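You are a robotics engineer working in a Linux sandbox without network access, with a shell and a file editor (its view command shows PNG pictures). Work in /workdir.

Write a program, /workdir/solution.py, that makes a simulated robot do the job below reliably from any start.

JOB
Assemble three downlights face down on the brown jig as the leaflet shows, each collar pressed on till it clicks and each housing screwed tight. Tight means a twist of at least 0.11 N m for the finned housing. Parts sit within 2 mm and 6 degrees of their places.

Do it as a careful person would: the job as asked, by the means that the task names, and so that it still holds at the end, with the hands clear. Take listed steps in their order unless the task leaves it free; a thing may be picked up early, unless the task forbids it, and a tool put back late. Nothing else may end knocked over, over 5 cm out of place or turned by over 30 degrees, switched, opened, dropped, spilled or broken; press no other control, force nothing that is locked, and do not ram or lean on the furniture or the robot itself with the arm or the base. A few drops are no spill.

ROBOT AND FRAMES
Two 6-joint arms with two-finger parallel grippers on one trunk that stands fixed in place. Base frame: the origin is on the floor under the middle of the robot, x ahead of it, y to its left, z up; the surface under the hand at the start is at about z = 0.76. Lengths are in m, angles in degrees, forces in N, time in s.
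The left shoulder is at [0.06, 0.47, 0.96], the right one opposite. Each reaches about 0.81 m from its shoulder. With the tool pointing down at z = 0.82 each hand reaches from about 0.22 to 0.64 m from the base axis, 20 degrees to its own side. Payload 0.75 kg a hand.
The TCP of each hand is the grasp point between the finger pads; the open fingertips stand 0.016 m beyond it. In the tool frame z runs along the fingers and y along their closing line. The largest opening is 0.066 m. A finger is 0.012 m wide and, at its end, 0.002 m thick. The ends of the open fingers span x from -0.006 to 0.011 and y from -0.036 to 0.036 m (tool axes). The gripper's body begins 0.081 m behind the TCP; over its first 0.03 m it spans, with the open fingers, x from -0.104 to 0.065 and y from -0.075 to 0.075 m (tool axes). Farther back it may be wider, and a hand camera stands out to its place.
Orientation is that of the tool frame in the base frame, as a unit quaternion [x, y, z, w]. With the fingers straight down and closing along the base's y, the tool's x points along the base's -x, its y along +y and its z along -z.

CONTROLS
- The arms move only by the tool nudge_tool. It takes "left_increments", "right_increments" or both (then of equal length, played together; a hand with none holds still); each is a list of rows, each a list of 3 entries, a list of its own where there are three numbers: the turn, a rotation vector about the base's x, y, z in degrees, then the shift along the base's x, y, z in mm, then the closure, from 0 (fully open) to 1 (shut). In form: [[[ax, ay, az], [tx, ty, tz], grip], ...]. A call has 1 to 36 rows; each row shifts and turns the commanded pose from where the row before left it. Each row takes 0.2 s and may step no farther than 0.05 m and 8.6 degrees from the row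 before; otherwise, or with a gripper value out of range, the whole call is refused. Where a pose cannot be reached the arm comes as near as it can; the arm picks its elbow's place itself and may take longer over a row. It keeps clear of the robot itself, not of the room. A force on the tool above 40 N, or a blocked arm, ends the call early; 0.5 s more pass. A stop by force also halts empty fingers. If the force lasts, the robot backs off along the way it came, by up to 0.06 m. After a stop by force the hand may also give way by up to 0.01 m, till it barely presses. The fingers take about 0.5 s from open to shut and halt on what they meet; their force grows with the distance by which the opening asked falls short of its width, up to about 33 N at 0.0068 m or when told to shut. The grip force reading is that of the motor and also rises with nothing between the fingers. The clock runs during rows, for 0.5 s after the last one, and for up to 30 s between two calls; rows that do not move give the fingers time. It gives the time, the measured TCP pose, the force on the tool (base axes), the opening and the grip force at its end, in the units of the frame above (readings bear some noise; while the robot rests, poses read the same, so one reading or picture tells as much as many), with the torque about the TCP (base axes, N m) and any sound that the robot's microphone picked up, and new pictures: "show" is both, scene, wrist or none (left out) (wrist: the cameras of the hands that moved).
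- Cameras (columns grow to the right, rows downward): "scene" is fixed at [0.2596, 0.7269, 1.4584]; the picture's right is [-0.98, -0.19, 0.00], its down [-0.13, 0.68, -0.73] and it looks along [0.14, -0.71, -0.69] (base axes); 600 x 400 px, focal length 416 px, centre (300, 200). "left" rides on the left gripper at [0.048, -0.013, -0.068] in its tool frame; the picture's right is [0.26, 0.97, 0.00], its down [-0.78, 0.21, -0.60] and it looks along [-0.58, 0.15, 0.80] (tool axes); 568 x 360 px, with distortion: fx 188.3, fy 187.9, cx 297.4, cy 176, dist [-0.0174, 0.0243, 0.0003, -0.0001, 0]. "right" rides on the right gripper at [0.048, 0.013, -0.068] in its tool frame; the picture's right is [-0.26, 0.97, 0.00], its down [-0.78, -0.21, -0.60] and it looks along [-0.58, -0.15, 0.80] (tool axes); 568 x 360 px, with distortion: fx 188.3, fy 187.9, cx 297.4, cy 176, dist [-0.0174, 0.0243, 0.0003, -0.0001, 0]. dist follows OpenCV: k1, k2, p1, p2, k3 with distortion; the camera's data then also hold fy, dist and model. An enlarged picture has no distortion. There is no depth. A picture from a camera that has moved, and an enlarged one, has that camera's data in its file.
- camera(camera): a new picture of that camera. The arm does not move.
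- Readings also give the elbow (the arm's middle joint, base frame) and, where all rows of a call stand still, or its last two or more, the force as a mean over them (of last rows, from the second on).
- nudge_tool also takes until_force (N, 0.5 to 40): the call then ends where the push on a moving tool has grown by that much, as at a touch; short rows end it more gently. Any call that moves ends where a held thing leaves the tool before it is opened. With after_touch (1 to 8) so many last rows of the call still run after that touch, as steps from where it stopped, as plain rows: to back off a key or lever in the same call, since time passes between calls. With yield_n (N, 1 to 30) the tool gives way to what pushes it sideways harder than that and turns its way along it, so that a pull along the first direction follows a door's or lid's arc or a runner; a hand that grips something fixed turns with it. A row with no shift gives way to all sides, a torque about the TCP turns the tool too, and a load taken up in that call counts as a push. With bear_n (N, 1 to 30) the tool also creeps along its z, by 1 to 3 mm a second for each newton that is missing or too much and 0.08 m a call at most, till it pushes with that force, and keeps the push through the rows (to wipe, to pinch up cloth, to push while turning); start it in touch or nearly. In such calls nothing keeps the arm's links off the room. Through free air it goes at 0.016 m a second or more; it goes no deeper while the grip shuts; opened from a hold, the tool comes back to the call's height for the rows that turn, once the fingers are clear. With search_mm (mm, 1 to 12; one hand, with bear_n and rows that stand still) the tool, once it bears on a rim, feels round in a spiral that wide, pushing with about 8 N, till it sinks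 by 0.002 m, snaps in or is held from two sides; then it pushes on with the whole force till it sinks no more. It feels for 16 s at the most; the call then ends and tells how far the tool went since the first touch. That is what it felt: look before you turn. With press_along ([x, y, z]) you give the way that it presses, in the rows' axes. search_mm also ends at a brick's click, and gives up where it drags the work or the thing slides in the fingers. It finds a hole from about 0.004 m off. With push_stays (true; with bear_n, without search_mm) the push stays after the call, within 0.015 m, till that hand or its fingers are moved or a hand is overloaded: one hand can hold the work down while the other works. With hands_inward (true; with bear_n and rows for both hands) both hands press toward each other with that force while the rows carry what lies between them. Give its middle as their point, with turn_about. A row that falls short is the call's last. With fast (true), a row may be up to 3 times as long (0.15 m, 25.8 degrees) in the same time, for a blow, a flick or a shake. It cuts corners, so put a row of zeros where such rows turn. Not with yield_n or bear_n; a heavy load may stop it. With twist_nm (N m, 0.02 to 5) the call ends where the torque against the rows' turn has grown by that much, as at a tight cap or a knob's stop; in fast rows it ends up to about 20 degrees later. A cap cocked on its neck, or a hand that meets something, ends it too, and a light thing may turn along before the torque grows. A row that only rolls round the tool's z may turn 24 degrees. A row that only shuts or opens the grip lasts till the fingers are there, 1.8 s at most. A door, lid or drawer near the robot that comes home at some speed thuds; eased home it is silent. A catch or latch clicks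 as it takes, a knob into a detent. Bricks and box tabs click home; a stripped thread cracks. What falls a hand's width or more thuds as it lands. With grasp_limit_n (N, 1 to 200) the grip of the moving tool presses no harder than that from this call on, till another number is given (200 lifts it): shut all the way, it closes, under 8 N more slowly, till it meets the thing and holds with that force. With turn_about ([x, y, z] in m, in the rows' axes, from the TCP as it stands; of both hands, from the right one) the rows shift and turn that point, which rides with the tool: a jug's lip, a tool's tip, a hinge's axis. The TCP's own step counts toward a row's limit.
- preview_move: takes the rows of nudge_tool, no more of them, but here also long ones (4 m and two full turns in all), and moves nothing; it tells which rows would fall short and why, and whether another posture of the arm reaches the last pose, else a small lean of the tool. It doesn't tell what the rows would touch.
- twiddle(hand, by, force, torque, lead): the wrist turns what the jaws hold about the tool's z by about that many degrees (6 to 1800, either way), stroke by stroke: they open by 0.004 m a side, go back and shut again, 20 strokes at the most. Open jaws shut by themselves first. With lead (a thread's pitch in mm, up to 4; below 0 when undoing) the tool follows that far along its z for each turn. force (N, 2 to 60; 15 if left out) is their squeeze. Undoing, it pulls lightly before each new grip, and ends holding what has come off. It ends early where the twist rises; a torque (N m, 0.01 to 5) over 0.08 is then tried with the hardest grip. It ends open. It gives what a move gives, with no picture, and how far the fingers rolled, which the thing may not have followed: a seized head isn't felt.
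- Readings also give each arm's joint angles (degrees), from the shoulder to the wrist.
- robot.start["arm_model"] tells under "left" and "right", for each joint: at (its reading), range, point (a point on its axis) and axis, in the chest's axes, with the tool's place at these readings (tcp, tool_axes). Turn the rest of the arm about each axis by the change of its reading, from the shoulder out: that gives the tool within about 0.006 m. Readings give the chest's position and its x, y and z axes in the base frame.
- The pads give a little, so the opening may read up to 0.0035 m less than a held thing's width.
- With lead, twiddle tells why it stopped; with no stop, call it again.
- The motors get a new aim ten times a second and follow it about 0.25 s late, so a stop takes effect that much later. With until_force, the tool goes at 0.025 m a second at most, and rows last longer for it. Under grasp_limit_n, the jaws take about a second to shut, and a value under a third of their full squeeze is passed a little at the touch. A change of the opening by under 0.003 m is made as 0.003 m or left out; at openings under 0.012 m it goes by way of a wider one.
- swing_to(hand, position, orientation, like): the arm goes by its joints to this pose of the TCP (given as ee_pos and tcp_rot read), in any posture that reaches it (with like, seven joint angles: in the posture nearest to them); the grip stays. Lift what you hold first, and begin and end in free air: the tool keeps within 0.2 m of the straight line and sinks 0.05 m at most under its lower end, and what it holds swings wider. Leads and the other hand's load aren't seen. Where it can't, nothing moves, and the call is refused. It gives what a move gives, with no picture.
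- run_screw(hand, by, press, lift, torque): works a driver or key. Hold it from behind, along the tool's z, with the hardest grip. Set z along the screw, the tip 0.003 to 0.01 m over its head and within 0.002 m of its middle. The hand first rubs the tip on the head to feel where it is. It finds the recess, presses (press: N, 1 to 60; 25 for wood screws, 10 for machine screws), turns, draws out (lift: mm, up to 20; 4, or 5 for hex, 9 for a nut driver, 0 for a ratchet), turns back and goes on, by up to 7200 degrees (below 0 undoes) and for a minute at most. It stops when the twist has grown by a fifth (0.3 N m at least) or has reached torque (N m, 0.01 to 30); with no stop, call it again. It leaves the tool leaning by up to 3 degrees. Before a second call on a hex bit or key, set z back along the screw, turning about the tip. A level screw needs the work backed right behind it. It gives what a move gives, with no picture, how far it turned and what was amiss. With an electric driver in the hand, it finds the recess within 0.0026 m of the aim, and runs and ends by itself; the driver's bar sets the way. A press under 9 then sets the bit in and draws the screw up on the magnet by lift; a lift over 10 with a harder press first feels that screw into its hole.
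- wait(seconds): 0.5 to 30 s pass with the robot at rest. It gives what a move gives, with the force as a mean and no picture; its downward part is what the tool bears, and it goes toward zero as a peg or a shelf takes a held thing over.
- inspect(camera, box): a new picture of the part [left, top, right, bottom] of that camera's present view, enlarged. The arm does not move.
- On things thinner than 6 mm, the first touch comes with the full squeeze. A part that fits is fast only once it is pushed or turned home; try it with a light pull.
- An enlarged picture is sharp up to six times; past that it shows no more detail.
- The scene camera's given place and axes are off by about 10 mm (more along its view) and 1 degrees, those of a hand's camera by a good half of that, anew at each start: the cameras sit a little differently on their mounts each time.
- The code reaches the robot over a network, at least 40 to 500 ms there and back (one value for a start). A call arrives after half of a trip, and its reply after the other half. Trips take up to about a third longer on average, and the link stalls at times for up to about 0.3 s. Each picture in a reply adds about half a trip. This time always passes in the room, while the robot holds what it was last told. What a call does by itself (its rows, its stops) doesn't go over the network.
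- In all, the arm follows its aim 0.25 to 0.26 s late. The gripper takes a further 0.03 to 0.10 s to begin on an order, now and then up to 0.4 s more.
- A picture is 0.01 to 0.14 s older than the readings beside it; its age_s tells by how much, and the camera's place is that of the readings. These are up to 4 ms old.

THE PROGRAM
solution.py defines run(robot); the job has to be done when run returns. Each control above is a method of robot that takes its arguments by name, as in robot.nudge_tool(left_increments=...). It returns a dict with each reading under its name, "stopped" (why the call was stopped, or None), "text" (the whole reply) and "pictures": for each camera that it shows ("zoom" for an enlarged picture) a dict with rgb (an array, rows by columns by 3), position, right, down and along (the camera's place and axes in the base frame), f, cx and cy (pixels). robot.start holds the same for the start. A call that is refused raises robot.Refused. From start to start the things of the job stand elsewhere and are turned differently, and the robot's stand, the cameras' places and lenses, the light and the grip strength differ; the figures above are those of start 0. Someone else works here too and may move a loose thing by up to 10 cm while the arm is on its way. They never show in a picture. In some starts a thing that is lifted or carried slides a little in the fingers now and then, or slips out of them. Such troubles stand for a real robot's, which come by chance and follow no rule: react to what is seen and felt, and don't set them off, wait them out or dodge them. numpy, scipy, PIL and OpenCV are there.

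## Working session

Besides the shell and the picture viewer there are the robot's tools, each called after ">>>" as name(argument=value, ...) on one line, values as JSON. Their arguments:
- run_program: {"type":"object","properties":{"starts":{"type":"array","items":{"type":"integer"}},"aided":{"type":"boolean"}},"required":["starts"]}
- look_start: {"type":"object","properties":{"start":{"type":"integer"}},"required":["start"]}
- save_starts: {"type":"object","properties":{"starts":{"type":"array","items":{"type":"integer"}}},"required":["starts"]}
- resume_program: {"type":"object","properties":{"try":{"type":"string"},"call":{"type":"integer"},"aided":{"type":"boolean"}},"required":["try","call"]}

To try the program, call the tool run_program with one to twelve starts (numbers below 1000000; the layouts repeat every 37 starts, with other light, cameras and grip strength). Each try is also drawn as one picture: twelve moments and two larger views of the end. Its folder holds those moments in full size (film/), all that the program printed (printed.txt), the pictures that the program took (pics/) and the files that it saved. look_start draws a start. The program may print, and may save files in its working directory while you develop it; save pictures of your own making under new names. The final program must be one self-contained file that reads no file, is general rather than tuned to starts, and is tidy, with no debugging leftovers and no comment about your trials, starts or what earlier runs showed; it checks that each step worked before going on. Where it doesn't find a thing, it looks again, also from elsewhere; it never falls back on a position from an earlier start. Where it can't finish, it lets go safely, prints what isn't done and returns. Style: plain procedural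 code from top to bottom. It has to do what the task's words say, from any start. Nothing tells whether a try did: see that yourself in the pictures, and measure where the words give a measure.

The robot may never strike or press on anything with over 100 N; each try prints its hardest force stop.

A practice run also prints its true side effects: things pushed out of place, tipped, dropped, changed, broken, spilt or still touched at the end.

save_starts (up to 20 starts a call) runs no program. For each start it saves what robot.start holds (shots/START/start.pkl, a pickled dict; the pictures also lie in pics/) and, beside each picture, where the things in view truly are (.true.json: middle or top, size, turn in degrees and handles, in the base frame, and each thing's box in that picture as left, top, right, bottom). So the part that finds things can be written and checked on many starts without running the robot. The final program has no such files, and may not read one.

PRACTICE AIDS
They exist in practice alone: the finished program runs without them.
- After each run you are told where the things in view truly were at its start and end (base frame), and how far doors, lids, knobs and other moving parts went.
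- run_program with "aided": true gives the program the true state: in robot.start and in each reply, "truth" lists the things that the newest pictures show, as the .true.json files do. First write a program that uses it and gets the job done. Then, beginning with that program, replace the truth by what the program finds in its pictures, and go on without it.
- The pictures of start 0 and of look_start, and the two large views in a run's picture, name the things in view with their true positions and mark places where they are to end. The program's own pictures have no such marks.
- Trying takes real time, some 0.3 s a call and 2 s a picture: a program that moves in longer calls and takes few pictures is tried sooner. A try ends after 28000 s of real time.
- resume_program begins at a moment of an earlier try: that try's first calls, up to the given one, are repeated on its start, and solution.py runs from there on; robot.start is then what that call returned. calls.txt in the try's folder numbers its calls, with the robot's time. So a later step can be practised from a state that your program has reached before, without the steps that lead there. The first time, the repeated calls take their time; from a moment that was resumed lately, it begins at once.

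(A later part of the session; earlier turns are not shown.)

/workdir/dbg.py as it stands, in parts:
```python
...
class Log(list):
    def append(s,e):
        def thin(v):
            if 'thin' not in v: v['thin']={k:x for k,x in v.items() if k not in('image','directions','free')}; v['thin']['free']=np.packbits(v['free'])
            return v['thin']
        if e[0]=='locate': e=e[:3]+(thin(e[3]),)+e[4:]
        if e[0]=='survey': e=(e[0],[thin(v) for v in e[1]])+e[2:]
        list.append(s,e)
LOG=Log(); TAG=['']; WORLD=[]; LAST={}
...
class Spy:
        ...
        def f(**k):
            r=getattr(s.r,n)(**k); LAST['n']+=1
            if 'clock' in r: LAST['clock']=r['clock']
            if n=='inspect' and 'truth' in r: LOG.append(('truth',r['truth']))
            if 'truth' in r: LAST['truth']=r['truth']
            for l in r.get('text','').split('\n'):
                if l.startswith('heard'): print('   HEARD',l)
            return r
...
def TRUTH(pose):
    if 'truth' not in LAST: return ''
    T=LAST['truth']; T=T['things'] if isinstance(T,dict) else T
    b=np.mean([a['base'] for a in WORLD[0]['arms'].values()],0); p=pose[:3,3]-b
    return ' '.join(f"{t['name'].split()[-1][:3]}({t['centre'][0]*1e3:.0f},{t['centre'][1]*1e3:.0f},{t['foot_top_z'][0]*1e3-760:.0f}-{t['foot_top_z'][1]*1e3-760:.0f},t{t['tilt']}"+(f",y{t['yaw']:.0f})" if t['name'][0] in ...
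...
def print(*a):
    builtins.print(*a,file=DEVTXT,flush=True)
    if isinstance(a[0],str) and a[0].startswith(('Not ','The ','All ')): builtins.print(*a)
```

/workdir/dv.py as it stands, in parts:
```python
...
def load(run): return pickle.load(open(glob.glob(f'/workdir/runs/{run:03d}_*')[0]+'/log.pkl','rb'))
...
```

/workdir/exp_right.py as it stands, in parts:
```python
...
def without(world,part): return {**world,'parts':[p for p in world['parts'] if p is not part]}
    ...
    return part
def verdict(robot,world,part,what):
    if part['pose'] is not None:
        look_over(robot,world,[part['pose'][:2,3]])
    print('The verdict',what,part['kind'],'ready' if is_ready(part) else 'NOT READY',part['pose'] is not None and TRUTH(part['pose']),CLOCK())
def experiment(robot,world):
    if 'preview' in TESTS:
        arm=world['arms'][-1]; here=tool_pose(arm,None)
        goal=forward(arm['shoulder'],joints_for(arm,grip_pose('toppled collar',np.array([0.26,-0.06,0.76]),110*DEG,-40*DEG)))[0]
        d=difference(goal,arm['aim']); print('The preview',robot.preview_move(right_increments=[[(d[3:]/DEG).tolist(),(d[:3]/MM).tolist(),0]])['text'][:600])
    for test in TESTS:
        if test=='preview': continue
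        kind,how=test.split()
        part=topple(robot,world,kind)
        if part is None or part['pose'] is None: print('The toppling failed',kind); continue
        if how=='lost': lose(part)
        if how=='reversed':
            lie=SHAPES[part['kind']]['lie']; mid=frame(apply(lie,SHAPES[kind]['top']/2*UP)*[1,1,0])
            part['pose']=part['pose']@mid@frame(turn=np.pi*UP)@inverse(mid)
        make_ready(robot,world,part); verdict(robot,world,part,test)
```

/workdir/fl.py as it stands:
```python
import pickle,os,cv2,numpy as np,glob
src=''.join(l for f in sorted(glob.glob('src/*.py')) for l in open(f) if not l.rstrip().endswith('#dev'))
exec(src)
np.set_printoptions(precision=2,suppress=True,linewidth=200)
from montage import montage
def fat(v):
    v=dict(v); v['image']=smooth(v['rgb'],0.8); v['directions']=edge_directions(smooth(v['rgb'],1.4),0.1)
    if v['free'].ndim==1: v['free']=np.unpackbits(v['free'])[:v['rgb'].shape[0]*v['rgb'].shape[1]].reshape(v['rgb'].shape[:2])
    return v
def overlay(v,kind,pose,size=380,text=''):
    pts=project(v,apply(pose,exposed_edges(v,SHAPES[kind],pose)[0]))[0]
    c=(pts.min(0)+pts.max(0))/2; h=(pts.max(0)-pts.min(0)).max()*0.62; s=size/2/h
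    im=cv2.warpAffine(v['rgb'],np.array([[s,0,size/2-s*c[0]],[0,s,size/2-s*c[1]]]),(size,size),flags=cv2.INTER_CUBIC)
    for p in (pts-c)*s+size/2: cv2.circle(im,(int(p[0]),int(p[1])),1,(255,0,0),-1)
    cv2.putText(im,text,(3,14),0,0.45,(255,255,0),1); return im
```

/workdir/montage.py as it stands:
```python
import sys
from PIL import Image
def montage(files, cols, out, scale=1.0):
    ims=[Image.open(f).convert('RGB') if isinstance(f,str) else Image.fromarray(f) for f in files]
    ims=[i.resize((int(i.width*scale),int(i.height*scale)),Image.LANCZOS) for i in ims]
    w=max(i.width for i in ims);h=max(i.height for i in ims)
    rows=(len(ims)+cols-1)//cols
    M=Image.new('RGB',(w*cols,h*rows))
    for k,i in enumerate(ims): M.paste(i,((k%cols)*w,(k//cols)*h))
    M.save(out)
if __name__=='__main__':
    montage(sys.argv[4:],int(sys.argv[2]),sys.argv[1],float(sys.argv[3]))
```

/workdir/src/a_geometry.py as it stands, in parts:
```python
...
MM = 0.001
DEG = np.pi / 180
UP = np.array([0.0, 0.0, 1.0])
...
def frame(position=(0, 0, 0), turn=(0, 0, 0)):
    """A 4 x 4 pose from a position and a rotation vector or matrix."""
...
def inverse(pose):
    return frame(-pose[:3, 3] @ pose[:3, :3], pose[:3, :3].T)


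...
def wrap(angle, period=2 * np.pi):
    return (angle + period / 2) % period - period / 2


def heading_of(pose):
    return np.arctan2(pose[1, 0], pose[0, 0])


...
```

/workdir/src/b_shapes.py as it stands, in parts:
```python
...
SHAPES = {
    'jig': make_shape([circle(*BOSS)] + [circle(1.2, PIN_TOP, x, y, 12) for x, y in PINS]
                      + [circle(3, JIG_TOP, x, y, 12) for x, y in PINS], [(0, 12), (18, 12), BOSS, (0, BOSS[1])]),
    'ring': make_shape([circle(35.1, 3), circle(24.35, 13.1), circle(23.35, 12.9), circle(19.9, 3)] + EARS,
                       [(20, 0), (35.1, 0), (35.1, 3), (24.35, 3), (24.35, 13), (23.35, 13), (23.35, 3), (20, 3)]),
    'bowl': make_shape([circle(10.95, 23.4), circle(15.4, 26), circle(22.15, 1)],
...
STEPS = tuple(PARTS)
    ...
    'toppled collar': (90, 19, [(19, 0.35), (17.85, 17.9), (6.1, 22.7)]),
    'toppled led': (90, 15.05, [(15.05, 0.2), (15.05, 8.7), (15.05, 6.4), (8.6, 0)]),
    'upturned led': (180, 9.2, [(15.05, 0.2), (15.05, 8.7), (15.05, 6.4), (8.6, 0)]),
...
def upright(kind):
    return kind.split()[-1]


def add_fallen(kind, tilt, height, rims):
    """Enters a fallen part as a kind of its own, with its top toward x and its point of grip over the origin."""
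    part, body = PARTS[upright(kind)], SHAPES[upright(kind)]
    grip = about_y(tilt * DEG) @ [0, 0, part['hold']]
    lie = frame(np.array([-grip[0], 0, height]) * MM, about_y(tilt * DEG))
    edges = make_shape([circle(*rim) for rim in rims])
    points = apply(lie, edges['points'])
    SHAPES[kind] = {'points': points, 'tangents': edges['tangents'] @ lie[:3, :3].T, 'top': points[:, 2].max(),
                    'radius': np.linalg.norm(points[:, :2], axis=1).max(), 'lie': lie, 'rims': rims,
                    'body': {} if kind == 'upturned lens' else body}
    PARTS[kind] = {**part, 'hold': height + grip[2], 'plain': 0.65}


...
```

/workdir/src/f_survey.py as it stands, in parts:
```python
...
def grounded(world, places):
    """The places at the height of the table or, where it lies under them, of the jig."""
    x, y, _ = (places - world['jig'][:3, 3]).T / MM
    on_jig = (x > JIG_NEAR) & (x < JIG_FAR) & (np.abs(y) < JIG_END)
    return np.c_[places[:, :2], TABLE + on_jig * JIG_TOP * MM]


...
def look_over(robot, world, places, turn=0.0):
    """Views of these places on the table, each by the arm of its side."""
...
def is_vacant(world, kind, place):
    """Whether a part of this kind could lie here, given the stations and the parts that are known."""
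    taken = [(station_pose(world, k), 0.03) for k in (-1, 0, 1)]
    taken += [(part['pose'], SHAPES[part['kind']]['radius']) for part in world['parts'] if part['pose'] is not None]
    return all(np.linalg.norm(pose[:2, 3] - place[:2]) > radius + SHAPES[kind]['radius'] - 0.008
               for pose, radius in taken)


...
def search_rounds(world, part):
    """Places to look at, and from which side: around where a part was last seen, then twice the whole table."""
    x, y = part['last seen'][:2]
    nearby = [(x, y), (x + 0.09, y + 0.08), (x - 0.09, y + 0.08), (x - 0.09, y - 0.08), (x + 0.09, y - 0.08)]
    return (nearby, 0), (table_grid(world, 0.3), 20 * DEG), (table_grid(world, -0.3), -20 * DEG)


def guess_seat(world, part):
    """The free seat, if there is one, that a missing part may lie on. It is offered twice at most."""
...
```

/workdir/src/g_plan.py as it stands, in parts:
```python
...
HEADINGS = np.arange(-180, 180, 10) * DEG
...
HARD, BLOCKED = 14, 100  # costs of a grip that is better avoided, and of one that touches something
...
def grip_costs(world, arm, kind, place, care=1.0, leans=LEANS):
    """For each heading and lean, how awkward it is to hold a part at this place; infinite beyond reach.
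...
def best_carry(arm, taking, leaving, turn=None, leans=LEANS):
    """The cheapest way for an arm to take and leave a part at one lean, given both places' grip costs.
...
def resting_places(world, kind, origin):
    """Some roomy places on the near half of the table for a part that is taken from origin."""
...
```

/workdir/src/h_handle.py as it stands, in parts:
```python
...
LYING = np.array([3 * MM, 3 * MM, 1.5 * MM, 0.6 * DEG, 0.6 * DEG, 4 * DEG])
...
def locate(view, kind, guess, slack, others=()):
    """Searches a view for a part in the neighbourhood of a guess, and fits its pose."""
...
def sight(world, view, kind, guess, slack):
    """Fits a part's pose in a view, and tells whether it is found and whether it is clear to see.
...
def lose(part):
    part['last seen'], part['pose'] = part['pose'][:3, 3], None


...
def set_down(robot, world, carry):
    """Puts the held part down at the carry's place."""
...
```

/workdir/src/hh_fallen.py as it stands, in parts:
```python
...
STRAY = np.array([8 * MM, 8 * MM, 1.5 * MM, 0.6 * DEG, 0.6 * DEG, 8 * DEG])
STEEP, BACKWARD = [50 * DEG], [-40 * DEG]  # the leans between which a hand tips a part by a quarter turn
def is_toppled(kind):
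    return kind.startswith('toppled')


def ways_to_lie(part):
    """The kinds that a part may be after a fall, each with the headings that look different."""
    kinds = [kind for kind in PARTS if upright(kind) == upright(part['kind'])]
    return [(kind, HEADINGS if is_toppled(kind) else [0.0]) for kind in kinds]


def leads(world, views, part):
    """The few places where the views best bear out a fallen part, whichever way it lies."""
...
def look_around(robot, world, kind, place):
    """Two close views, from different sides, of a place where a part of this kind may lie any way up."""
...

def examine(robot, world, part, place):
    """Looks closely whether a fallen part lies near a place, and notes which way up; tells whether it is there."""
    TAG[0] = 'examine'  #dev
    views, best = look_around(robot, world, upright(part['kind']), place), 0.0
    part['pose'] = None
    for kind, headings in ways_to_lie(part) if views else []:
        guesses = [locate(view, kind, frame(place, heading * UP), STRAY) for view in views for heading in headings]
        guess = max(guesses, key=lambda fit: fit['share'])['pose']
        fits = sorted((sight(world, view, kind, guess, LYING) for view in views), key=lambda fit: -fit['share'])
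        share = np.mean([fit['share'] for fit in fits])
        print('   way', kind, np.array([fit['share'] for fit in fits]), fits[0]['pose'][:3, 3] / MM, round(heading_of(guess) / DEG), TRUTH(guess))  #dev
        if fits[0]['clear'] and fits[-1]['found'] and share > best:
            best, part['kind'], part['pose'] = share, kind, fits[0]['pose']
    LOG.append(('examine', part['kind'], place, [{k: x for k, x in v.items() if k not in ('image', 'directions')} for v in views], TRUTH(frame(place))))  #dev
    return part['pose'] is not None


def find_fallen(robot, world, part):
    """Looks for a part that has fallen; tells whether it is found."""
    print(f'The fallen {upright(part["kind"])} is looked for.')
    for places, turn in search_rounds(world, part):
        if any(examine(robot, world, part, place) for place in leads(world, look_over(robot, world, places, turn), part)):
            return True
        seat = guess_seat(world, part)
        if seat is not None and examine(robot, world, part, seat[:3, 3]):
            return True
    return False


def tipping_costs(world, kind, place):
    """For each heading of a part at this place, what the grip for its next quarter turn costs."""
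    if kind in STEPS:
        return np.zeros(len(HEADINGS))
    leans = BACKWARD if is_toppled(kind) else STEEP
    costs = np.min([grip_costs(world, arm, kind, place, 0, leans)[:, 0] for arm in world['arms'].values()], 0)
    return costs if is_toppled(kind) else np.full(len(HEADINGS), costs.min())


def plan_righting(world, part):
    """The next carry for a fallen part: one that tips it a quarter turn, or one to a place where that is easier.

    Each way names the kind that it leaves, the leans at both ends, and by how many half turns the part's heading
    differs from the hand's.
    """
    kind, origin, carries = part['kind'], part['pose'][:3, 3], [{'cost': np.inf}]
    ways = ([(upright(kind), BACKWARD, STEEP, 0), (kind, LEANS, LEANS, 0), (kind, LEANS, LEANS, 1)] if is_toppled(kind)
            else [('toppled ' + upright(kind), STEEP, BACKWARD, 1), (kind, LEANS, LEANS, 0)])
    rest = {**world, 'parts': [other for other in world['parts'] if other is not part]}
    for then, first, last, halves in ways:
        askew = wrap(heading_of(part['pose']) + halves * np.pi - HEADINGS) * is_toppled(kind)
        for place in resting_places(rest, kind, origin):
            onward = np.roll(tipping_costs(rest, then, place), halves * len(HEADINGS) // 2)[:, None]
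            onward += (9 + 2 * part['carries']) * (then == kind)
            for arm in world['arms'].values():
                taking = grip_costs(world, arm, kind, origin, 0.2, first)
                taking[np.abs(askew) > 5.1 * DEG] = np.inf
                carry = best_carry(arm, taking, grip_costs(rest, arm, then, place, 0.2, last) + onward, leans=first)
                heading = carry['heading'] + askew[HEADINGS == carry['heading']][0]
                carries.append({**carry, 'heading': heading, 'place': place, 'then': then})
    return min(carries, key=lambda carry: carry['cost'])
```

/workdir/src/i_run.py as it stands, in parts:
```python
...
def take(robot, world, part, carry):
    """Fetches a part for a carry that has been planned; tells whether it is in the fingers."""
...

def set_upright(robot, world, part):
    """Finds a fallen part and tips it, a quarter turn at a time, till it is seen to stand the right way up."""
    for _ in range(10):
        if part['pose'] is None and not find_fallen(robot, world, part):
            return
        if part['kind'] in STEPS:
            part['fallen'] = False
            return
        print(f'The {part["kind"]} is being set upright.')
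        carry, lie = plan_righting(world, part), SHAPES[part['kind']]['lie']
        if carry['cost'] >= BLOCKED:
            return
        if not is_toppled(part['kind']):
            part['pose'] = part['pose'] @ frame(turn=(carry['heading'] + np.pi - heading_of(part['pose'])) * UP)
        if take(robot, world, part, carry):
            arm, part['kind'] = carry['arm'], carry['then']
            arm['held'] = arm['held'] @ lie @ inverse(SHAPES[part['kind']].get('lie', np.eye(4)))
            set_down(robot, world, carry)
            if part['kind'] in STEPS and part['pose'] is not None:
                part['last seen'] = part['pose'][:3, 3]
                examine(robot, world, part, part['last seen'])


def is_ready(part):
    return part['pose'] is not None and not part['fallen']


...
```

```bash
cd /workdir && cp old/final_b.py solution.py; grep -E "^(upturned|toppled|lens|led|housing|collar|The (verd|grip|fallen))|miss|way " runs/065_start1015/dev.txt | cut -c1-150
```

```text
lens [ 0.34 -0.08  0.76] left 1.6 [-100. -100.   50.] [0.34 0.12 0.76] t=148.4 call=3 cpu=0
toppled lens [0.33 0.12 0.76] left 10.7 [-100.  -90.   15.] [ 0.29 -0.09  0.76] t=178.4 call=18 cpu=4
toppled lens [ 0.29 -0.09  0.76] right 3.7 [ 90. 100. -40.] [ 0.29 -0.    0.76] t=204.7 call=31 cpu=7
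   way lens [0.66 0.63] [291.63  -2.66 759.44] 0 len(292,5,0-10,t180)
   way toppled lens [0.63 0.21] [296.    -8.31 753.87] 128 len(292,5,0-10,t180)
   way upturned lens [0.91 0.89] [291.7   -2.6  757.48] 6 len(292,5,0-10,t180)
upturned lens [ 0.29 -0.    0.76] left 13.2 [-60. -60.   0.] [0.31 0.07 0.76] t=255.2 call=52 cpu=20
upturned lens [0.3  0.07 0.76] left 15.3 [-60. -70.   0.] [0.26 0.04 0.76] t=296.3 call=66 cpu=23
upturned lens [0.26 0.04 0.76] left 17.2 [-70. -60.   0.] [0.31 0.07 0.76] t=318.8 call=79 cpu=26
upturned lens [0.3  0.07 0.76] left 19.3 [-60. -70.   0.] [0.26 0.04 0.76] t=341.3 call=92 cpu=29
upturned lens [0.26 0.04 0.76] left 21.2 [-70. -60.   0.] [0.31 0.07 0.76] t=363.8 call=105 cpu=32
upturned lens [0.31 0.07 0.76] left 23.3 [-60. -70.   0.] [0.26 0.04 0.76] t=386.6 call=118 cpu=35
upturned lens [0.26 0.04 0.76] left 25.2 [-70. -60.   0.] [0.31 0.07 0.76] t=409.3 call=131 cpu=38
upturned lens [0.3  0.07 0.76] left 27.3 [-60. -70.   0.] [0.26 0.04 0.76] t=431.8 call=144 cpu=41
The verdict lens reversed upturned lens NOT READY len(260,49,0-10,t180) t=459.3 call=160 cpu=43
led [ 0.4  -0.36  0.76] right 1.3 [ 70. 110.  50.] [ 0.34 -0.14  0.76] t=459.3 call=160 cpu=43
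toppled led [ 0.33 -0.14  0.76] left 11.2 [ -70. -110.   27.] [0.34 0.09 0.76] t=493.1 call=175 cpu=46
The fallen led is looked for.
   way led [0.15 0.15] [ 343.39 -138.09  759.96] 0 mod(339,-131,-3-33,t90)
   way toppled led [0.76 0.74] [ 339.56 -140.1   758.5 ] 109 mod(339,-131,-3-33,t90)
   way upturned led [0.16 0.15] [ 341.51 -140.85  759.57] 0 mod(339,-131,-3-33,t90)
toppled led [ 0.34 -0.14  0.76] right 4.2 [109. 100. -40.] [ 0.29 -0.02  0.76] t=571.7 call=197 cpu=94
   way led [0.85 0.84] [290.53 -18.29 758.23] 5 mod(291,-10,0-9,t0)
   way toppled led [0.22 0.21] [290.01 -20.74 759.69] -80 mod(291,-10,0-9,t0)
   way upturned led [0.64 0.58] [290.55 -18.11 758.61] 2 mod(291,-10,0-9,t0)
The verdict led reversed led ready mod(291,-10,0-9,t0) t=647.2 call=219 cpu=111
housing [ 0.29 -0.22  0.76] right 0.4 [90. 50. 50.] [ 0.31 -0.15  0.76] t=647.2 call=219 cpu=112
toppled housing [ 0.29 -0.17  0.76] right 12.3 [51. 70. 15.] [0.34 0.09 0.76] t=675.3 call=232 cpu=115
toppled housing [0.34 0.09 0.76] left 3.4 [-109. -100.  -40.] [ 0.31 -0.15  0.76] t=709.7 call=247 cpu=122
   way housing [0.2  0.15] [ 321.61 -147.42  760.02] -2 hou(307,-142,0-62,t180,y136)
   way toppled housing [0.33 0.23] [ 318.66 -144.26  760.35] 11 hou(307,-142,0-62,t180,y136)
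   way upturned housing [0.84 0.83] [ 307.51 -149.95  759.35] 0 hou(307,-142,0-62,t180,y136)
upturned housing [ 0.31 -0.15  0.76] right 13.3 [50. 50.  0.] [ 0.34 -0.09  0.76] t=766.9 call=269 cpu=152
upturned housing [ 0.34 -0.1   0.76] right 15.3 [50. 40.  0.] [ 0.34 -0.2   0.76] t=814.5 call=282 cpu=155
upturned housing [ 0.33 -0.2   0.76] right 17.3 [40. 50.  0.] [ 0.34 -0.09  0.76] t=839.3 call=295 cpu=159
upturned housing [ 0.34 -0.1   0.76] right 19.3 [50. 40.  0.] [ 0.34 -0.2   0.76] t=864.1 call=308 cpu=163
upturned housing [ 0.34 -0.2   0.76] right 21.3 [40. 50.  0.] [ 0.34 -0.09  0.76] t=889.6 call=321 cpu=166
upturned housing [ 0.33 -0.09  0.76] right 23.3 [50. 40.  0.] [ 0.34 -0.2   0.76] t=914.9 call=334 cpu=170
upturned housing [ 0.34 -0.2   0.76] right 25.3 [40. 50.  0.] [ 0.34 -0.09  0.76] t=939.8 call=347 cpu=173
upturned housing [ 0.34 -0.1   0.76] left 26.8 [-100. -120.   50.] [0.34 0.18 0.76] t=964.8 call=360 cpu=177
The verdict housing reversed toppled housing NOT READY hou(330,175,-13-68,t92,y148) t=1006.7 call=377 cpu=179
collar [ 0.51 -0.27  0.76] right 0.6 [60. 90. 50.] [ 0.31 -0.15  0.76] t=1006.7 call=377 cpu=179
The fallen collar is looked for.
   way collar [0.36 0.35] [ 298.71 -151.97  759.07] 0 col(300,-144,-5-43,t90)
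   way toppled collar [0.62 0.53] [ 300.58 -157.91  757.81] 92 col(300,-144,-5-43,t90)
toppled collar [ 0.3  -0.16  0.76] left 11.1 [ -88. -100.   32.] [ 0.26 -0.12  0.76] t=1093.3 call=409 cpu=221
   miss [ 1.08  0.8  -2.1 ]
   miss [-1.26 -0.99  1.21]
   miss [ 0.54  1.6  -2.29]
   miss [ 0.79 -1.    2.21]
toppled collar [ 0.26 -0.12  0.76] right 3.3 [ 78.  80. -40.] [ 0.37 -0.14  0.76] t=1150.6 call=432 cpu=224
   way collar [0.93 0.9 ] [ 366.98 -136.53  759.4 ] 0 col(366,-128,0-23,t0)
   way toppled collar [0.41 0.35] [ 381.83 -137.89  760.08] 85 col(366,-128,0-23,t0)
The verdict collar lost collar ready col(366,-128,0-23,t0) t=1212.0 call=455 cpu=234
```

```bash
cd /workdir && python3 - <<'E'
p='src/hh_fallen.py'; s=open(p).read()
s=s.replace('''            onward += (9 + 2 * part['carries']) * (then == kind)
''','''            onward = onward + 9 + 2 * part['carries'] if then == kind else np.minimum(onward, 5)
''')
open(p,'w').write(s)
E
cat > fl10.py <<'E'
from fl import *
import sys
L=pickle.load(open(sys.argv[1]+'/log.pkl','rb')); want=sys.argv[2:]
ims=[]
for e in L:
    if e[0]=='locate' and e[2] in want and e[5][0]<4*MM:
        ims.append((e[2],e[1],e[3],e[7]))
sel=[]
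for k in want:
    mine=[i for i in ims if i[0]==k and i[3]['share']>0.38]; print(k,[round(i[3]['share'],2) for i in mine])
    sel+= [mine[j] for j in np.unique(np.linspace(0,len(mine)-1,4).astype(int))]
tiles=[overlay(fat(v),k,f['pose'],360,f'{k} {t} {f["share"]:.2f}') for k,t,v,f in sel]
while len(tiles)%4: tiles.append(tiles[0]*0)
cv2.imwrite('v/fal.png',np.vstack([np.hstack(tiles[i:i+4]) for i in range(0,len(tiles),4)])[...,::-1])
E
python3 fl10.py runs/065_start1015 'toppled collar' 'toppled led' 'upturned led'
```

```text
toppled collar [0.54, 0.62, 0.53, 0.65, 0.69, 0.75, 0.66, 0.61, 0.41]
toppled led [0.77, 0.41, 0.76, 0.74, 0.54, 0.63]
upturned led [0.43, 0.58]
```

View /workdir/v/fal.png

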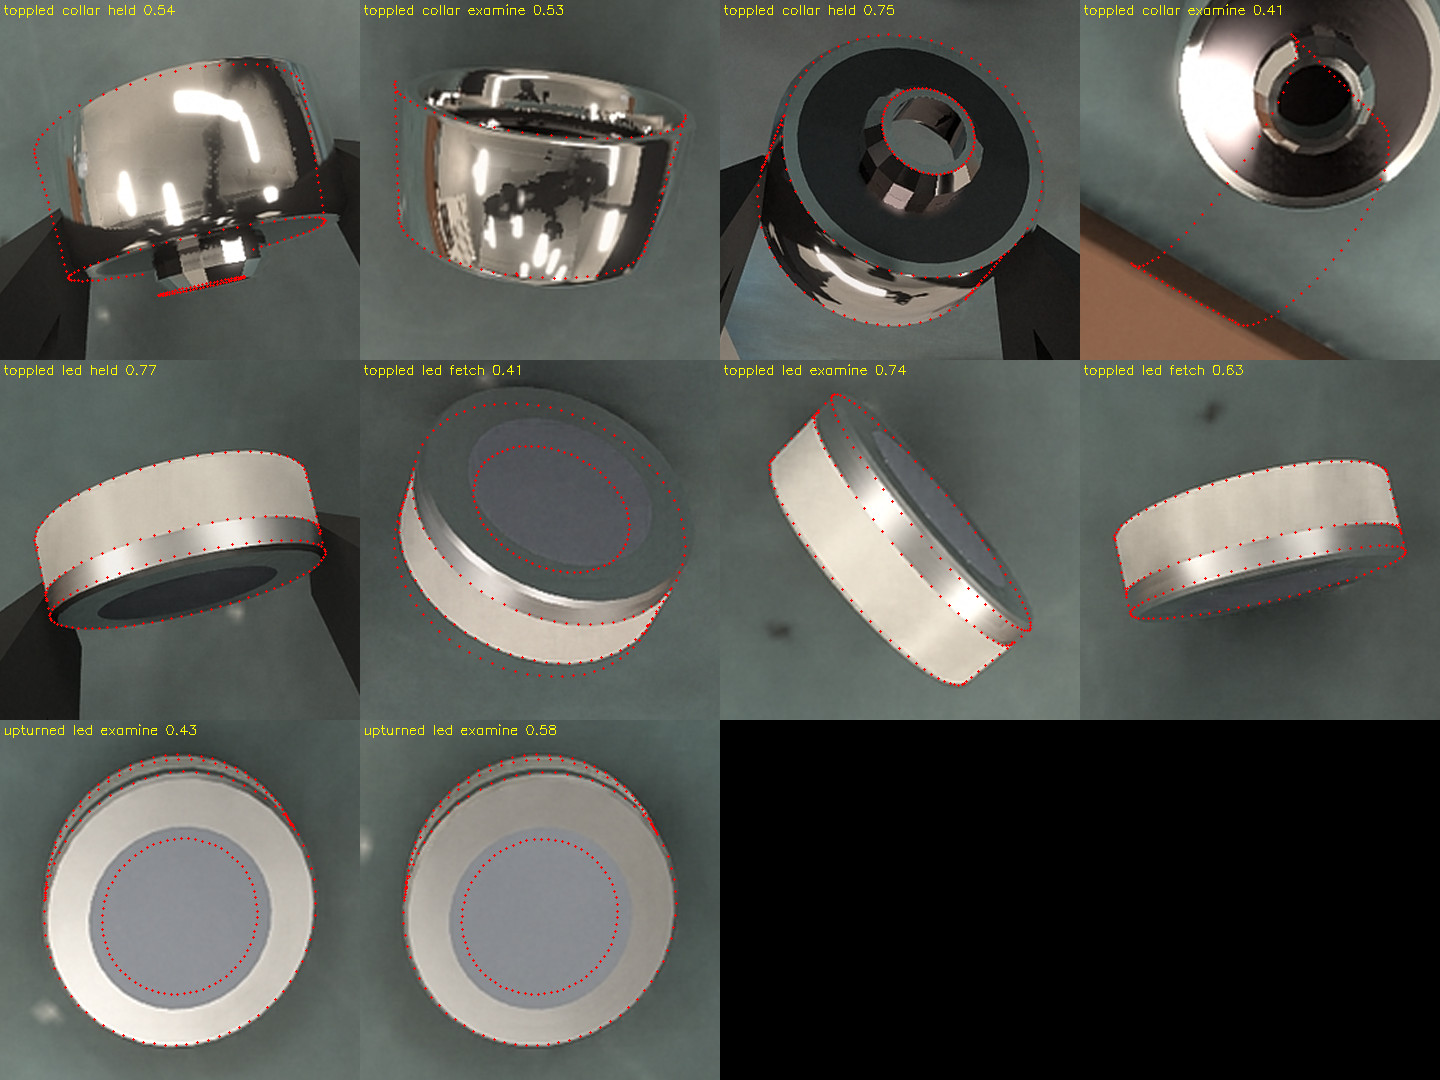

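```bash
cd /workdir && cat > fl11.py <<'E'
import fl
from fl import *
E=[e for r in ('061','065') for e in pickle.load(open(f'runs/{r}_start1015/log.pkl','rb')) if e[0]=='locate' and e[2]=='toppled collar' and e[5][0]<4*MM and e[7]['share']>0.3]
for rims in ([(19, 0.35), (17.85, 17.9), (6.1, 22.7)],[(19, 0), (17.85, 17.9), (6.1, 22.7)],[(19, 0), (17.85, 17.9), (16,17.9),(6.1, 22.7)],[(19, 0), (17.85, 17.9), (16,17.9),(4.9, 22.85)],[(18.9, 0), (17.85, 17.9), (16,17.9),(6.1, 22.7),(17.4,0)]):
    add_fallen('toppled collar',90,19,rims)
    print(np.array([locate(fat(e[3]),e[2],e[4],e[5])['share'] for e in E]))
print([e[1][:4] for e in E])
E
python3 fl11.py
```

```text
[0.68 0.62 0.55 0.58 0.64 0.33 0.44 0.54 0.62 0.53 0.65 0.69 0.75 0.66 0.61 0.41 0.35]
[0.65 0.57 0.47 0.57 0.57 0.33 0.41 0.56 0.6  0.57 0.65 0.7  0.73 0.64 0.61 0.4  0.31]
[0.74 0.57 0.47 0.59 0.58 0.3  0.4  0.66 0.6  0.57 0.73 0.76 0.79 0.63 0.62 0.4  0.28]
[0.81 0.67 0.47 0.64 0.65 0.31 0.37 0.72 0.56 0.56 0.79 0.8  0.79 0.65 0.69 0.47 0.34]
[0.75 0.59 0.48 0.59 0.61 0.31 0.38 0.68 0.63 0.59 0.73 0.76 0.8  0.64 0.64 0.3  0.32]
['held', 'exam', 'exam', 'fetc', 'fetc', 'exam', 'exam', 'held', 'exam', 'exam', 'fetc', 'fetc', 'held', 'fetc', 'fetc', 'exam', 'exam']
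```

```bash
cd /workdir && grep -E "(fetch|held|examine) +(toppled|upturned) housing" runs/06[15]_start1015/dev.txt | awk '{print $2,$3,$5}' | tr '\n' ';'; python3 - <<'E'
p='src/b_shapes.py'; s=open(p).read()
s=s.replace("[(19, 0.35), (17.85, 17.9), (6.1, 22.7)]","[(19, 0.35), (17.85, 17.9), (16, 17.9), (4.9, 22.85)]")
s=s.replace("'plain': 0.65}","'plain': 0.62}")
open(p,'w').write(s)
E
python3 mkexp.py exp_right.py w1015.pkl "TESTS=('lens reversed','housing reversed')"
```

```text
held toppled 0.67;examine toppled 0.75;examine toppled 0.76;examine upturned 0.15;examine upturned 0.32;fetch toppled 0.83;fetch toppled 0.93;examine toppled 0.36;examine toppled 0.26;examine upturned 0.42;examine upturned 0.38;held toppled 0.74;fetch toppled 0.37;fetch toppled 0.58;held toppled 0.63;fetch toppled 0.43;fetch toppled 0.64;examine toppled 0.33;examine toppled 0.23;examine upturned 0.84;examine upturned 0.83;fetch upturned 0.8;fetch upturned 0.8;held upturned 0.58;fetch upturned 0.82;fetch upturned 0.79;held upturned 0.61;fetch upturned 0.78;fetch upturned 0.79;held upturned 0.56;fetch upturned 0.81;fetch upturned 0.77;held upturned 0.57;fetch upturned 0.81;fetch upturned 0.8;held upturned 0.57;fetch upturned 0.81;fetch upturned 0.78;held upturned 0.59;fetch upturned 0.79;fetch upturned 0.8;held upturned 0.55;fetch upturned 0.54;fetch upturned 0.61;held toppled 0.74;
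```

>>> resume_program(try="060_start1015", call=93, aided=true)

```text
start 1015: the program ran to its end; ended at 503 s after 145 calls; force stops 0; side effects: none; picture: runs/066_start1015/film.png
truly, at the start (base frame, m): trim ring middle [0.287, 0.285, 0.766], turned -2.0 degrees; small bowl middle [0.277, 0.446, 0.773], turned -34.0 degrees; led module middle [0.356, 0.001, 0.765], turned -42.0 degrees; trim ring middle [0.408, 0.257, 0.766], turned -103.0 degrees; small bowl middle [0.417, 0.363, 0.773], turned -85.0 degrees; led module middle [0.311, -0.447, 0.765], turned 128.0 degrees; trim ring middle [0.545, 0.23, 0.766], turned 89.0 degrees; small bowl middle [0.429, 0.435, 0.773], turned 77.0 degrees; spot lens middle [0.266, 0.152, 0.765], turned -67.0 degrees; led module middle [0.402, -0.354, 0.765], turned 43.0 degrees; small collar middle [0.303, -0.32, 0.771], turned 126.0 degrees; finned housing middle [0.291, -0.208, 0.791], turned -145.0 degrees; small collar middle [0.367, -0.289, 0.771], turned -174.0 degrees; finned housing middle [0.586, -0.266, 0.791], turned -126.0 degrees; small collar middle [0.506, -0.259, 0.771], turned -4.0 degrees; finned housing middle [0.702, -0.298, 0.791], turned 42.0 degrees
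truly, at the end (base frame, m): trim ring middle [0.287, 0.285, 0.766], turned -2.0 degrees; small bowl middle [0.277, 0.446, 0.773], turned -34.0 degrees; spot lens middle [0.29, 0.005, 0.765], turned -175.0 degrees; led module middle [0.356, 0.001, 0.765], turned -42.0 degrees; trim ring middle [0.408, 0.257, 0.766], turned -103.0 degrees; small bowl middle [0.417, 0.363, 0.773], turned -85.0 degrees; spot lens middle [0.538, 0.038, 0.765], turned -80.0 degrees; led module middle [0.311, -0.447, 0.765], turned 128.0 degrees; trim ring middle [0.545, 0.23, 0.766], turned 89.0 degrees; small bowl middle [0.429, 0.435, 0.773], turned 77.0 degrees; spot lens middle [0.266, 0.152, 0.765], turned -67.0 degrees; led module middle [0.402, -0.354, 0.765], turned 43.0 degrees; small collar middle [0.303, -0.32, 0.771], turned 126.0 degrees; finned housing middle [0.338, 0.104, 0.788], turned 161.0 degrees; small collar middle [0.367, -0.289, 0.771], turned -174.0 degrees; finned housing middle [0.586, -0.266, 0.791], turned -126.0 degrees
The toppled lens is being set upright.
The toppled lens is being set upright.
The upturned lens is being set upright.
The toppled lens is being set upright.
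The toppled lens is being set upright.
The verdict lens reversed lens ready len(290,5,0-10,t0) t=414.9 call=109 cpu=50
The toppled housing is being set upright.
The toppled housing is being set upright.
The toppled housing is being set upright.
The verdict housing reversed toppled housing NOT READY hou(338,104,-13-69,t92,y161) t=502.6 call=145 cpu=64
```

```bash
cd /workdir && cp old/final_b.py solution.py; sed -n '/The verdict lens/,$p' runs/066_start1015/dev.txt | cut -c1-150; grep -E "^(upturned|toppled|lens)|miss|way " runs/066_start1015/dev.txt | cut -c1-150 | head -14; python3 fl10.py runs/066_start1015 'toppled housing'
```

```text
The verdict lens reversed lens ready len(290,5,0-10,t0) t=414.9 call=109 cpu=50
housing [ 0.29 -0.22  0.76] right 0.4 [90. 60. 50.] [ 0.31 -0.14  0.76] t=414.9 call=109 cpu=50
     fetch  housing 0.98 [ 0.38 -0.31  0.14 -0.15 -0.1  -9.93]
     fetch  housing 0.97 [-0.11 -0.13  0.03 -0.02 -0.05 -0.09]
   miss [1.93 0.18 0.51]
   width 0.0528 [0.3  0.2  0.62 0.18 0.02 0.01]
     held  toppled housing 0.74 [-0.21 -0.12 -0.97  0.24 -0.26 -0.3 ]
   set down [ 0.27  0.   -1.57]
The toppled housing is being set upright.
toppled housing [ 0.29 -0.16  0.76] right 12.0 [60. 70. 15.] [0.34 0.09 0.76] t=446.7 call=124 cpu=54
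     fetch  toppled housing 0.33 [ 3.18 -2.19 -0.55 -0.21  0.21 -0.36]
     fetch LOOSE toppled housing 0.57 [-0.94 -0.68  2.57 -5.65 17.96 -1.27]
     fetch  toppled housing 0.57 [-0.32 -1.48  0.21  0.34 -0.19  0.64]
     fetch LOOSE toppled housing 0.58 [ 3.58 -1.47 -1.27 -1.75 -7.48  1.8 ]
   width 0.0536 [ 1.77  0.09  1.08  0.12 -0.28  0.12]
     held  toppled housing 0.71 [-0.2   0.33 -0.98  1.28 -0.67  1.24]
   set down [0.86 0.45 0.91]
The toppled housing is being set upright.
toppled housing [0.34 0.09 0.76] left 3.4 [-108.  -30.  -40.] [ 0.34 -0.09  0.76] t=477.3 call=138 cpu=60
     fetch  toppled housing 0.45 [-1.99  0.36 -1.04 -0.12 -0.01  1.07]
     fetch LOOSE toppled housing 0.6 [-7.31 -0.34 -2.81 -0.05 12.57 -0.27]
The toppled housing is being set upright.
The verdict housing reversed toppled housing NOT READY hou(338,104,-13-69,t92,y161) t=502.6 call=145 cpu=64
lens [ 0.34 -0.08  0.76] left 1.6 [-100. -100.   50.] [0.34 0.12 0.76] t=148.4 call=3 cpu=1
toppled lens [0.34 0.12 0.76] left 10.7 [-100.  -90.   15.] [ 0.29 -0.09  0.76] t=178.6 call=18 cpu=5
toppled lens [ 0.29 -0.09  0.76] right 3.7 [ 90. 100. -40.] [ 0.29 -0.    0.76] t=205.6 call=31 cpu=9
   miss [0.75 1.65 1.08]
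   way lens [0.63 0.62] [289.85  -3.54 759.54] 0 len(290,5,0-10,t180)
   way toppled lens [0.56 0.25] [288.23 -11.37 754.36] 77 len(290,5,0-10,t180)
   way upturned lens [0.9 0.9] [289.91  -3.49 757.6 ] 5 len(290,5,0-10,t180)
upturned lens [ 0.29 -0.    0.76] left 8.3 [-100. -100.   50.] [0.34 0.12 0.76] t=261.4 call=54 cpu=26
toppled lens [0.34 0.12 0.76] left 16.7 [-103.  -90.   15.] [ 0.29 -0.09  0.76] t=312.3 call=69 cpu=32
toppled lens [ 0.29 -0.09  0.76] right 3.8 [ 90. 100. -40.] [ 0.29 -0.    0.76] t=339.4 call=82 cpu=36
   miss [1.07 1.9  0.43]
   miss [0.18 1.61 2.92]
   way lens [0.92 0.91] [290.14  -3.42 758.17] 0 len(290,5,0-10,t0)
   way toppled lens [0.62 0.21] [283.11  -8.09 754.31] 41 len(290,5,0-10,t0)
toppled housing [0.74, 0.57, 0.71, 0.45]
```

View /workdir/v/fal.png

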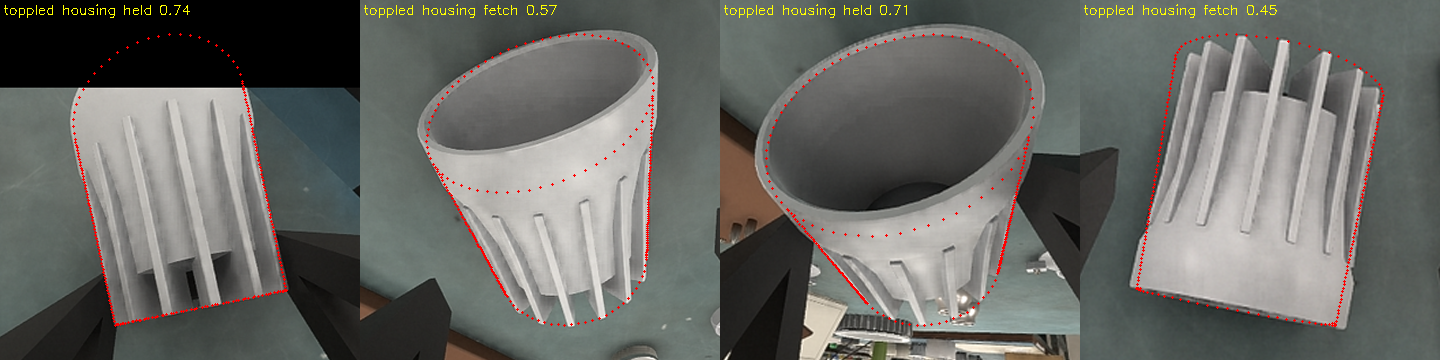

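```bash
cd /workdir && python3 - <<'E'
p='src/hh_fallen.py'; s=open(p).read()
old=s[s.index('def examine('):s.index('def tipping_costs(')]
new='''def examine(robot, world, part, place):
    """Looks closely whether a fallen part lies near a place, and notes which way up; tells whether it is there."""
    TAG[0] = 'examine'  #dev
    views, best = look_around(robot, world, upright(part['kind']), place), 0.0
    trial = {**world, 'poor views': []}
    for kind, headings in ways_to_lie(part) if views else []:
        guesses = [locate(view, kind, frame(place, heading * UP), STRAY) for view in views for heading in headings]
        guess = max(guesses, key=lambda fit: fit['share'])['pose']
        fits = sorted((sight(trial, view, kind, guess, LYING) for view in views), key=lambda fit: -fit['share'])
        share = np.mean([fit['share'] for fit in fits])
        print('   way', kind, np.array([fit['share'] for fit in fits]), fits[0]['pose'][:3, 3] / MM, round(heading_of(guess) / DEG), 'tilt', round(np.arccos(fits[0]['pose'][2, 2].clip(-1, 1)) / DEG), TRUTH(guess))  #dev
        if fits[0]['clear'] and fits[-1]['found'] and share > best:
            best, part['kind'], part['pose'] = share, kind, fits[0]['pose']
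    LOG.append(('examine', part['kind'], place, [{k: x for k, x in v.items() if k not in ('image', 'directions')} for v in views], TRUTH(frame(place))))  #dev
    return part['pose'] is not None


def find_fallen(robot, world, part):
    """Looks for a fallen part where it was last seen, then farther afield; tells whether it is found."""
    below = grounded(world, part['last seen'][None])[0]
    if is_vacant(world, upright(part['kind']), below) and examine(robot, world, part, below):
        return True
    print(f'The fallen {upright(part["kind"])} is looked for.')
    for places, turn in search_rounds(world, part):
        views = look_over(robot, world, places, turn)
        if any(examine(robot, world, part, place) for place in leads(world, views, part)):
            return True
        seat = guess_seat(world, part)
        if seat is not None and examine(robot, world, part, seat[:3, 3]):
            return True
    return False


'''
s=s.replace(old,new); open(p,'w').write(s)
p='src/i_run.py'; s=open(p).read()
old=s[s.index('def set_upright('):s.index('def is_ready(')]
new='''def set_upright(robot, world, part):
    """Finds a fallen part and tips it, a quarter turn at a time, till it is seen to stand the right way up."""
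    for _ in range(10):
        if part['pose'] is not None:
            lose(part)
        if not find_fallen(robot, world, part):
            return
        if part['kind'] in STEPS:
            part['fallen'] = False
            return
        print(f'The {part["kind"]} is being set upright.')
        carry, lie = plan_righting(world, part), SHAPES[part['kind']]['lie']
        if carry['cost'] >= BLOCKED:
            return
        if not is_toppled(part['kind']):
            part['pose'] = part['pose'] @ frame(turn=(carry['heading'] + np.pi - heading_of(part['pose'])) * UP)
        if take(robot, world, part, carry):
            arm, part['kind'] = carry['arm'], carry['then']
            arm['held'] = arm['held'] @ lie @ inverse(SHAPES[part['kind']].get('lie', np.eye(4)))
            set_down(robot, world, carry)


'''
s=s.replace(old,new); open(p,'w').write(s)
p='src/b_shapes.py'; s=open(p).read()
s=s.replace('''    'toppled led':''','''    'upturned collar': (180, 22.85, [(19, 0.35), (17.85, 17.9), (17.5, 0)]),
    'toppled led':''')
open(p,'w').write(s)
p='exp_right.py'; s=open(p).read()
s=s.replace('''        if how=='reversed':
''','''        if how=='reversed':
            upturn(robot,world,part)
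        if how=='never':
''')
s=s.replace('''def verdict(''','''def upturn(robot,world,part):
    """tips a toppled part on, onto its top"""
    kind=upright(part['kind']); lie=SHAPES[part['kind']]['lie']; w=without(world,part); best={'cost':np.inf}
    # the hand comes from the other end than in righting; carry it to where that is possible first
    for _ in range(3):
        askew=wrap(heading_of(part['pose'])+np.pi-HEADINGS); plans=[]
        for arm in world['arms'].values():
            tk=grip_costs(world,arm,part['kind'],part['pose'][:3,3],0,BACKWARD); tk[np.abs(askew)>5.1*DEG]=np.inf
            for place in resting_places(w,part['kind'],part['pose'][:3,3]):
                plans.append({**best_carry(arm,tk,grip_costs(w,arm,'upturned '+kind,place,0,STEEP),leans=BACKWARD),'place':place})
        c=min(plans,key=lambda c:c['cost'])
        if c['cost']<12:
            c['heading']+=askew[HEADINGS==c['heading']][0]
            if take(robot,world,part,c):
                arm=c['arm']; part['kind']='upturned '+kind
                arm['held']=arm['held']@lie@inverse(SHAPES[part['kind']]['lie']); set_down(robot,world,c)
            return
        plans=[]
        for halves in (0,1):
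            askew=wrap(heading_of(part['pose'])+halves*np.pi-HEADINGS)
            for place in resting_places(w,part['kind'],part['pose'][:3,3]):
                on=np.roll(tipping_costs(w,part['kind'],place),(1-halves)*18)[:,None]
                for arm in world['arms'].values():
                    tk=grip_costs(world,arm,part['kind'],part['pose'][:3,3],0.2); tk[np.abs(askew)>5.1*DEG]=np.inf
                    c=best_carry(arm,tk,grip_costs(w,arm,part['kind'],place,0.2)+on)
                    plans.append({**c,'place':place,'heading':c['heading']+askew[HEADINGS==c['heading']][0]})
        c=min(plans,key=lambda c:c['cost'])
        if take(robot,world,part,c): set_down(robot,world,c)
def verdict(''')
open(p,'w').write(s)
E
python3 mkexp.py exp_right.py w1015.pkl "TESTS=('housing reversed','led reversed','collar reversed')"
```

```text
(no output)
```

>>> resume_program(try="060_start1015", call=93, aided=true)

```text
start 1015: the program ran to its end; ended at 1264 s after 390 calls; force stops 0; side effects: none; picture: runs/067_start1015/film.png
truly, at the start (base frame, m): trim ring middle [0.287, 0.285, 0.766], turned -2.0 degrees; small bowl middle [0.277, 0.446, 0.773], turned -34.0 degrees; led module middle [0.356, 0.001, 0.765], turned -42.0 degrees; trim ring middle [0.408, 0.257, 0.766], turned -103.0 degrees; small bowl middle [0.417, 0.363, 0.773], turned -85.0 degrees; led module middle [0.311, -0.447, 0.765], turned 128.0 degrees; trim ring middle [0.545, 0.23, 0.766], turned 89.0 degrees; small bowl middle [0.429, 0.435, 0.773], turned 77.0 degrees; spot lens middle [0.266, 0.152, 0.765], turned -67.0 degrees; led module middle [0.402, -0.354, 0.765], turned 43.0 degrees; small collar middle [0.303, -0.32, 0.771], turned 126.0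 degrees; finned housing middle [0.291, -0.208, 0.791], turned -145.0 degrees; small collar middle [0.367, -0.289, 0.771], turned -174.0 degrees; finned housing middle [0.586, -0.266, 0.791], turned -126.0 degrees; small collar middle [0.506, -0.259, 0.771], turned -4.0 degrees; finned housing middle [0.702, -0.298, 0.791], turned 42.0 degrees
truly, at the end (base frame, m): trim ring middle [0.287, 0.285, 0.766], turned -2.0 degrees; small bowl middle [0.277, 0.446, 0.773], turned -34.0 degrees; spot lens middle [0.342, -0.076, 0.765], turned 160.0 degrees; led module middle [0.26, 0.001, 0.765], turned -109.0 degrees; trim ring middle [0.408, 0.257, 0.766], turned -103.0 degrees; small bowl middle [0.417, 0.363, 0.773], turned -85.0 degrees; spot lens middle [0.538, 0.038, 0.765], turned -80.0 degrees; led module middle [0.311, -0.447, 0.765], turned 128.0 degrees; trim ring middle [0.545, 0.23, 0.766], turned 89.0 degrees; small bowl middle [0.429, 0.435, 0.773], turned 77.0 degrees; spot lens middle [0.266, 0.152, 0.765], turned -67.0 degrees; led module middle [0.402, -0.354, 0.765], turned 43.0 degrees; small collar middle [0.303, -0.32, 0.771], turned 126.0 degrees; finned housing middle [0.334, -0.161, 0.791], turned -132.0 degrees; small collar middle [0.367, -0.289, 0.771], turned -174.0 degrees; finned housing middle [0.586, -0.266, 0.791], turned -126.0 degrees
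The upturned housing is being set upright.
The toppled housing is being set upright.
The toppled housing is being set upright.
The verdict housing reversed housing ready hou(334,-161,0-62,t0,y-132) t=486.0 call=117 cpu=106
The upturned led is being set upright.
The toppled led is being set upright.
The toppled led is being set upright.
The toppled led is being set upright.
The toppled led is being set upright.
The verdict led reversed led ready mod(260,1,0-9,t0) t=940.3 call=273 cpu=239
The upturned collar is being set upright.
The toppled collar is being set upright.
The toppled collar is being set upright.
The verdict collar reversed collar ready  t=1263.5 call=390 cpu=323
```

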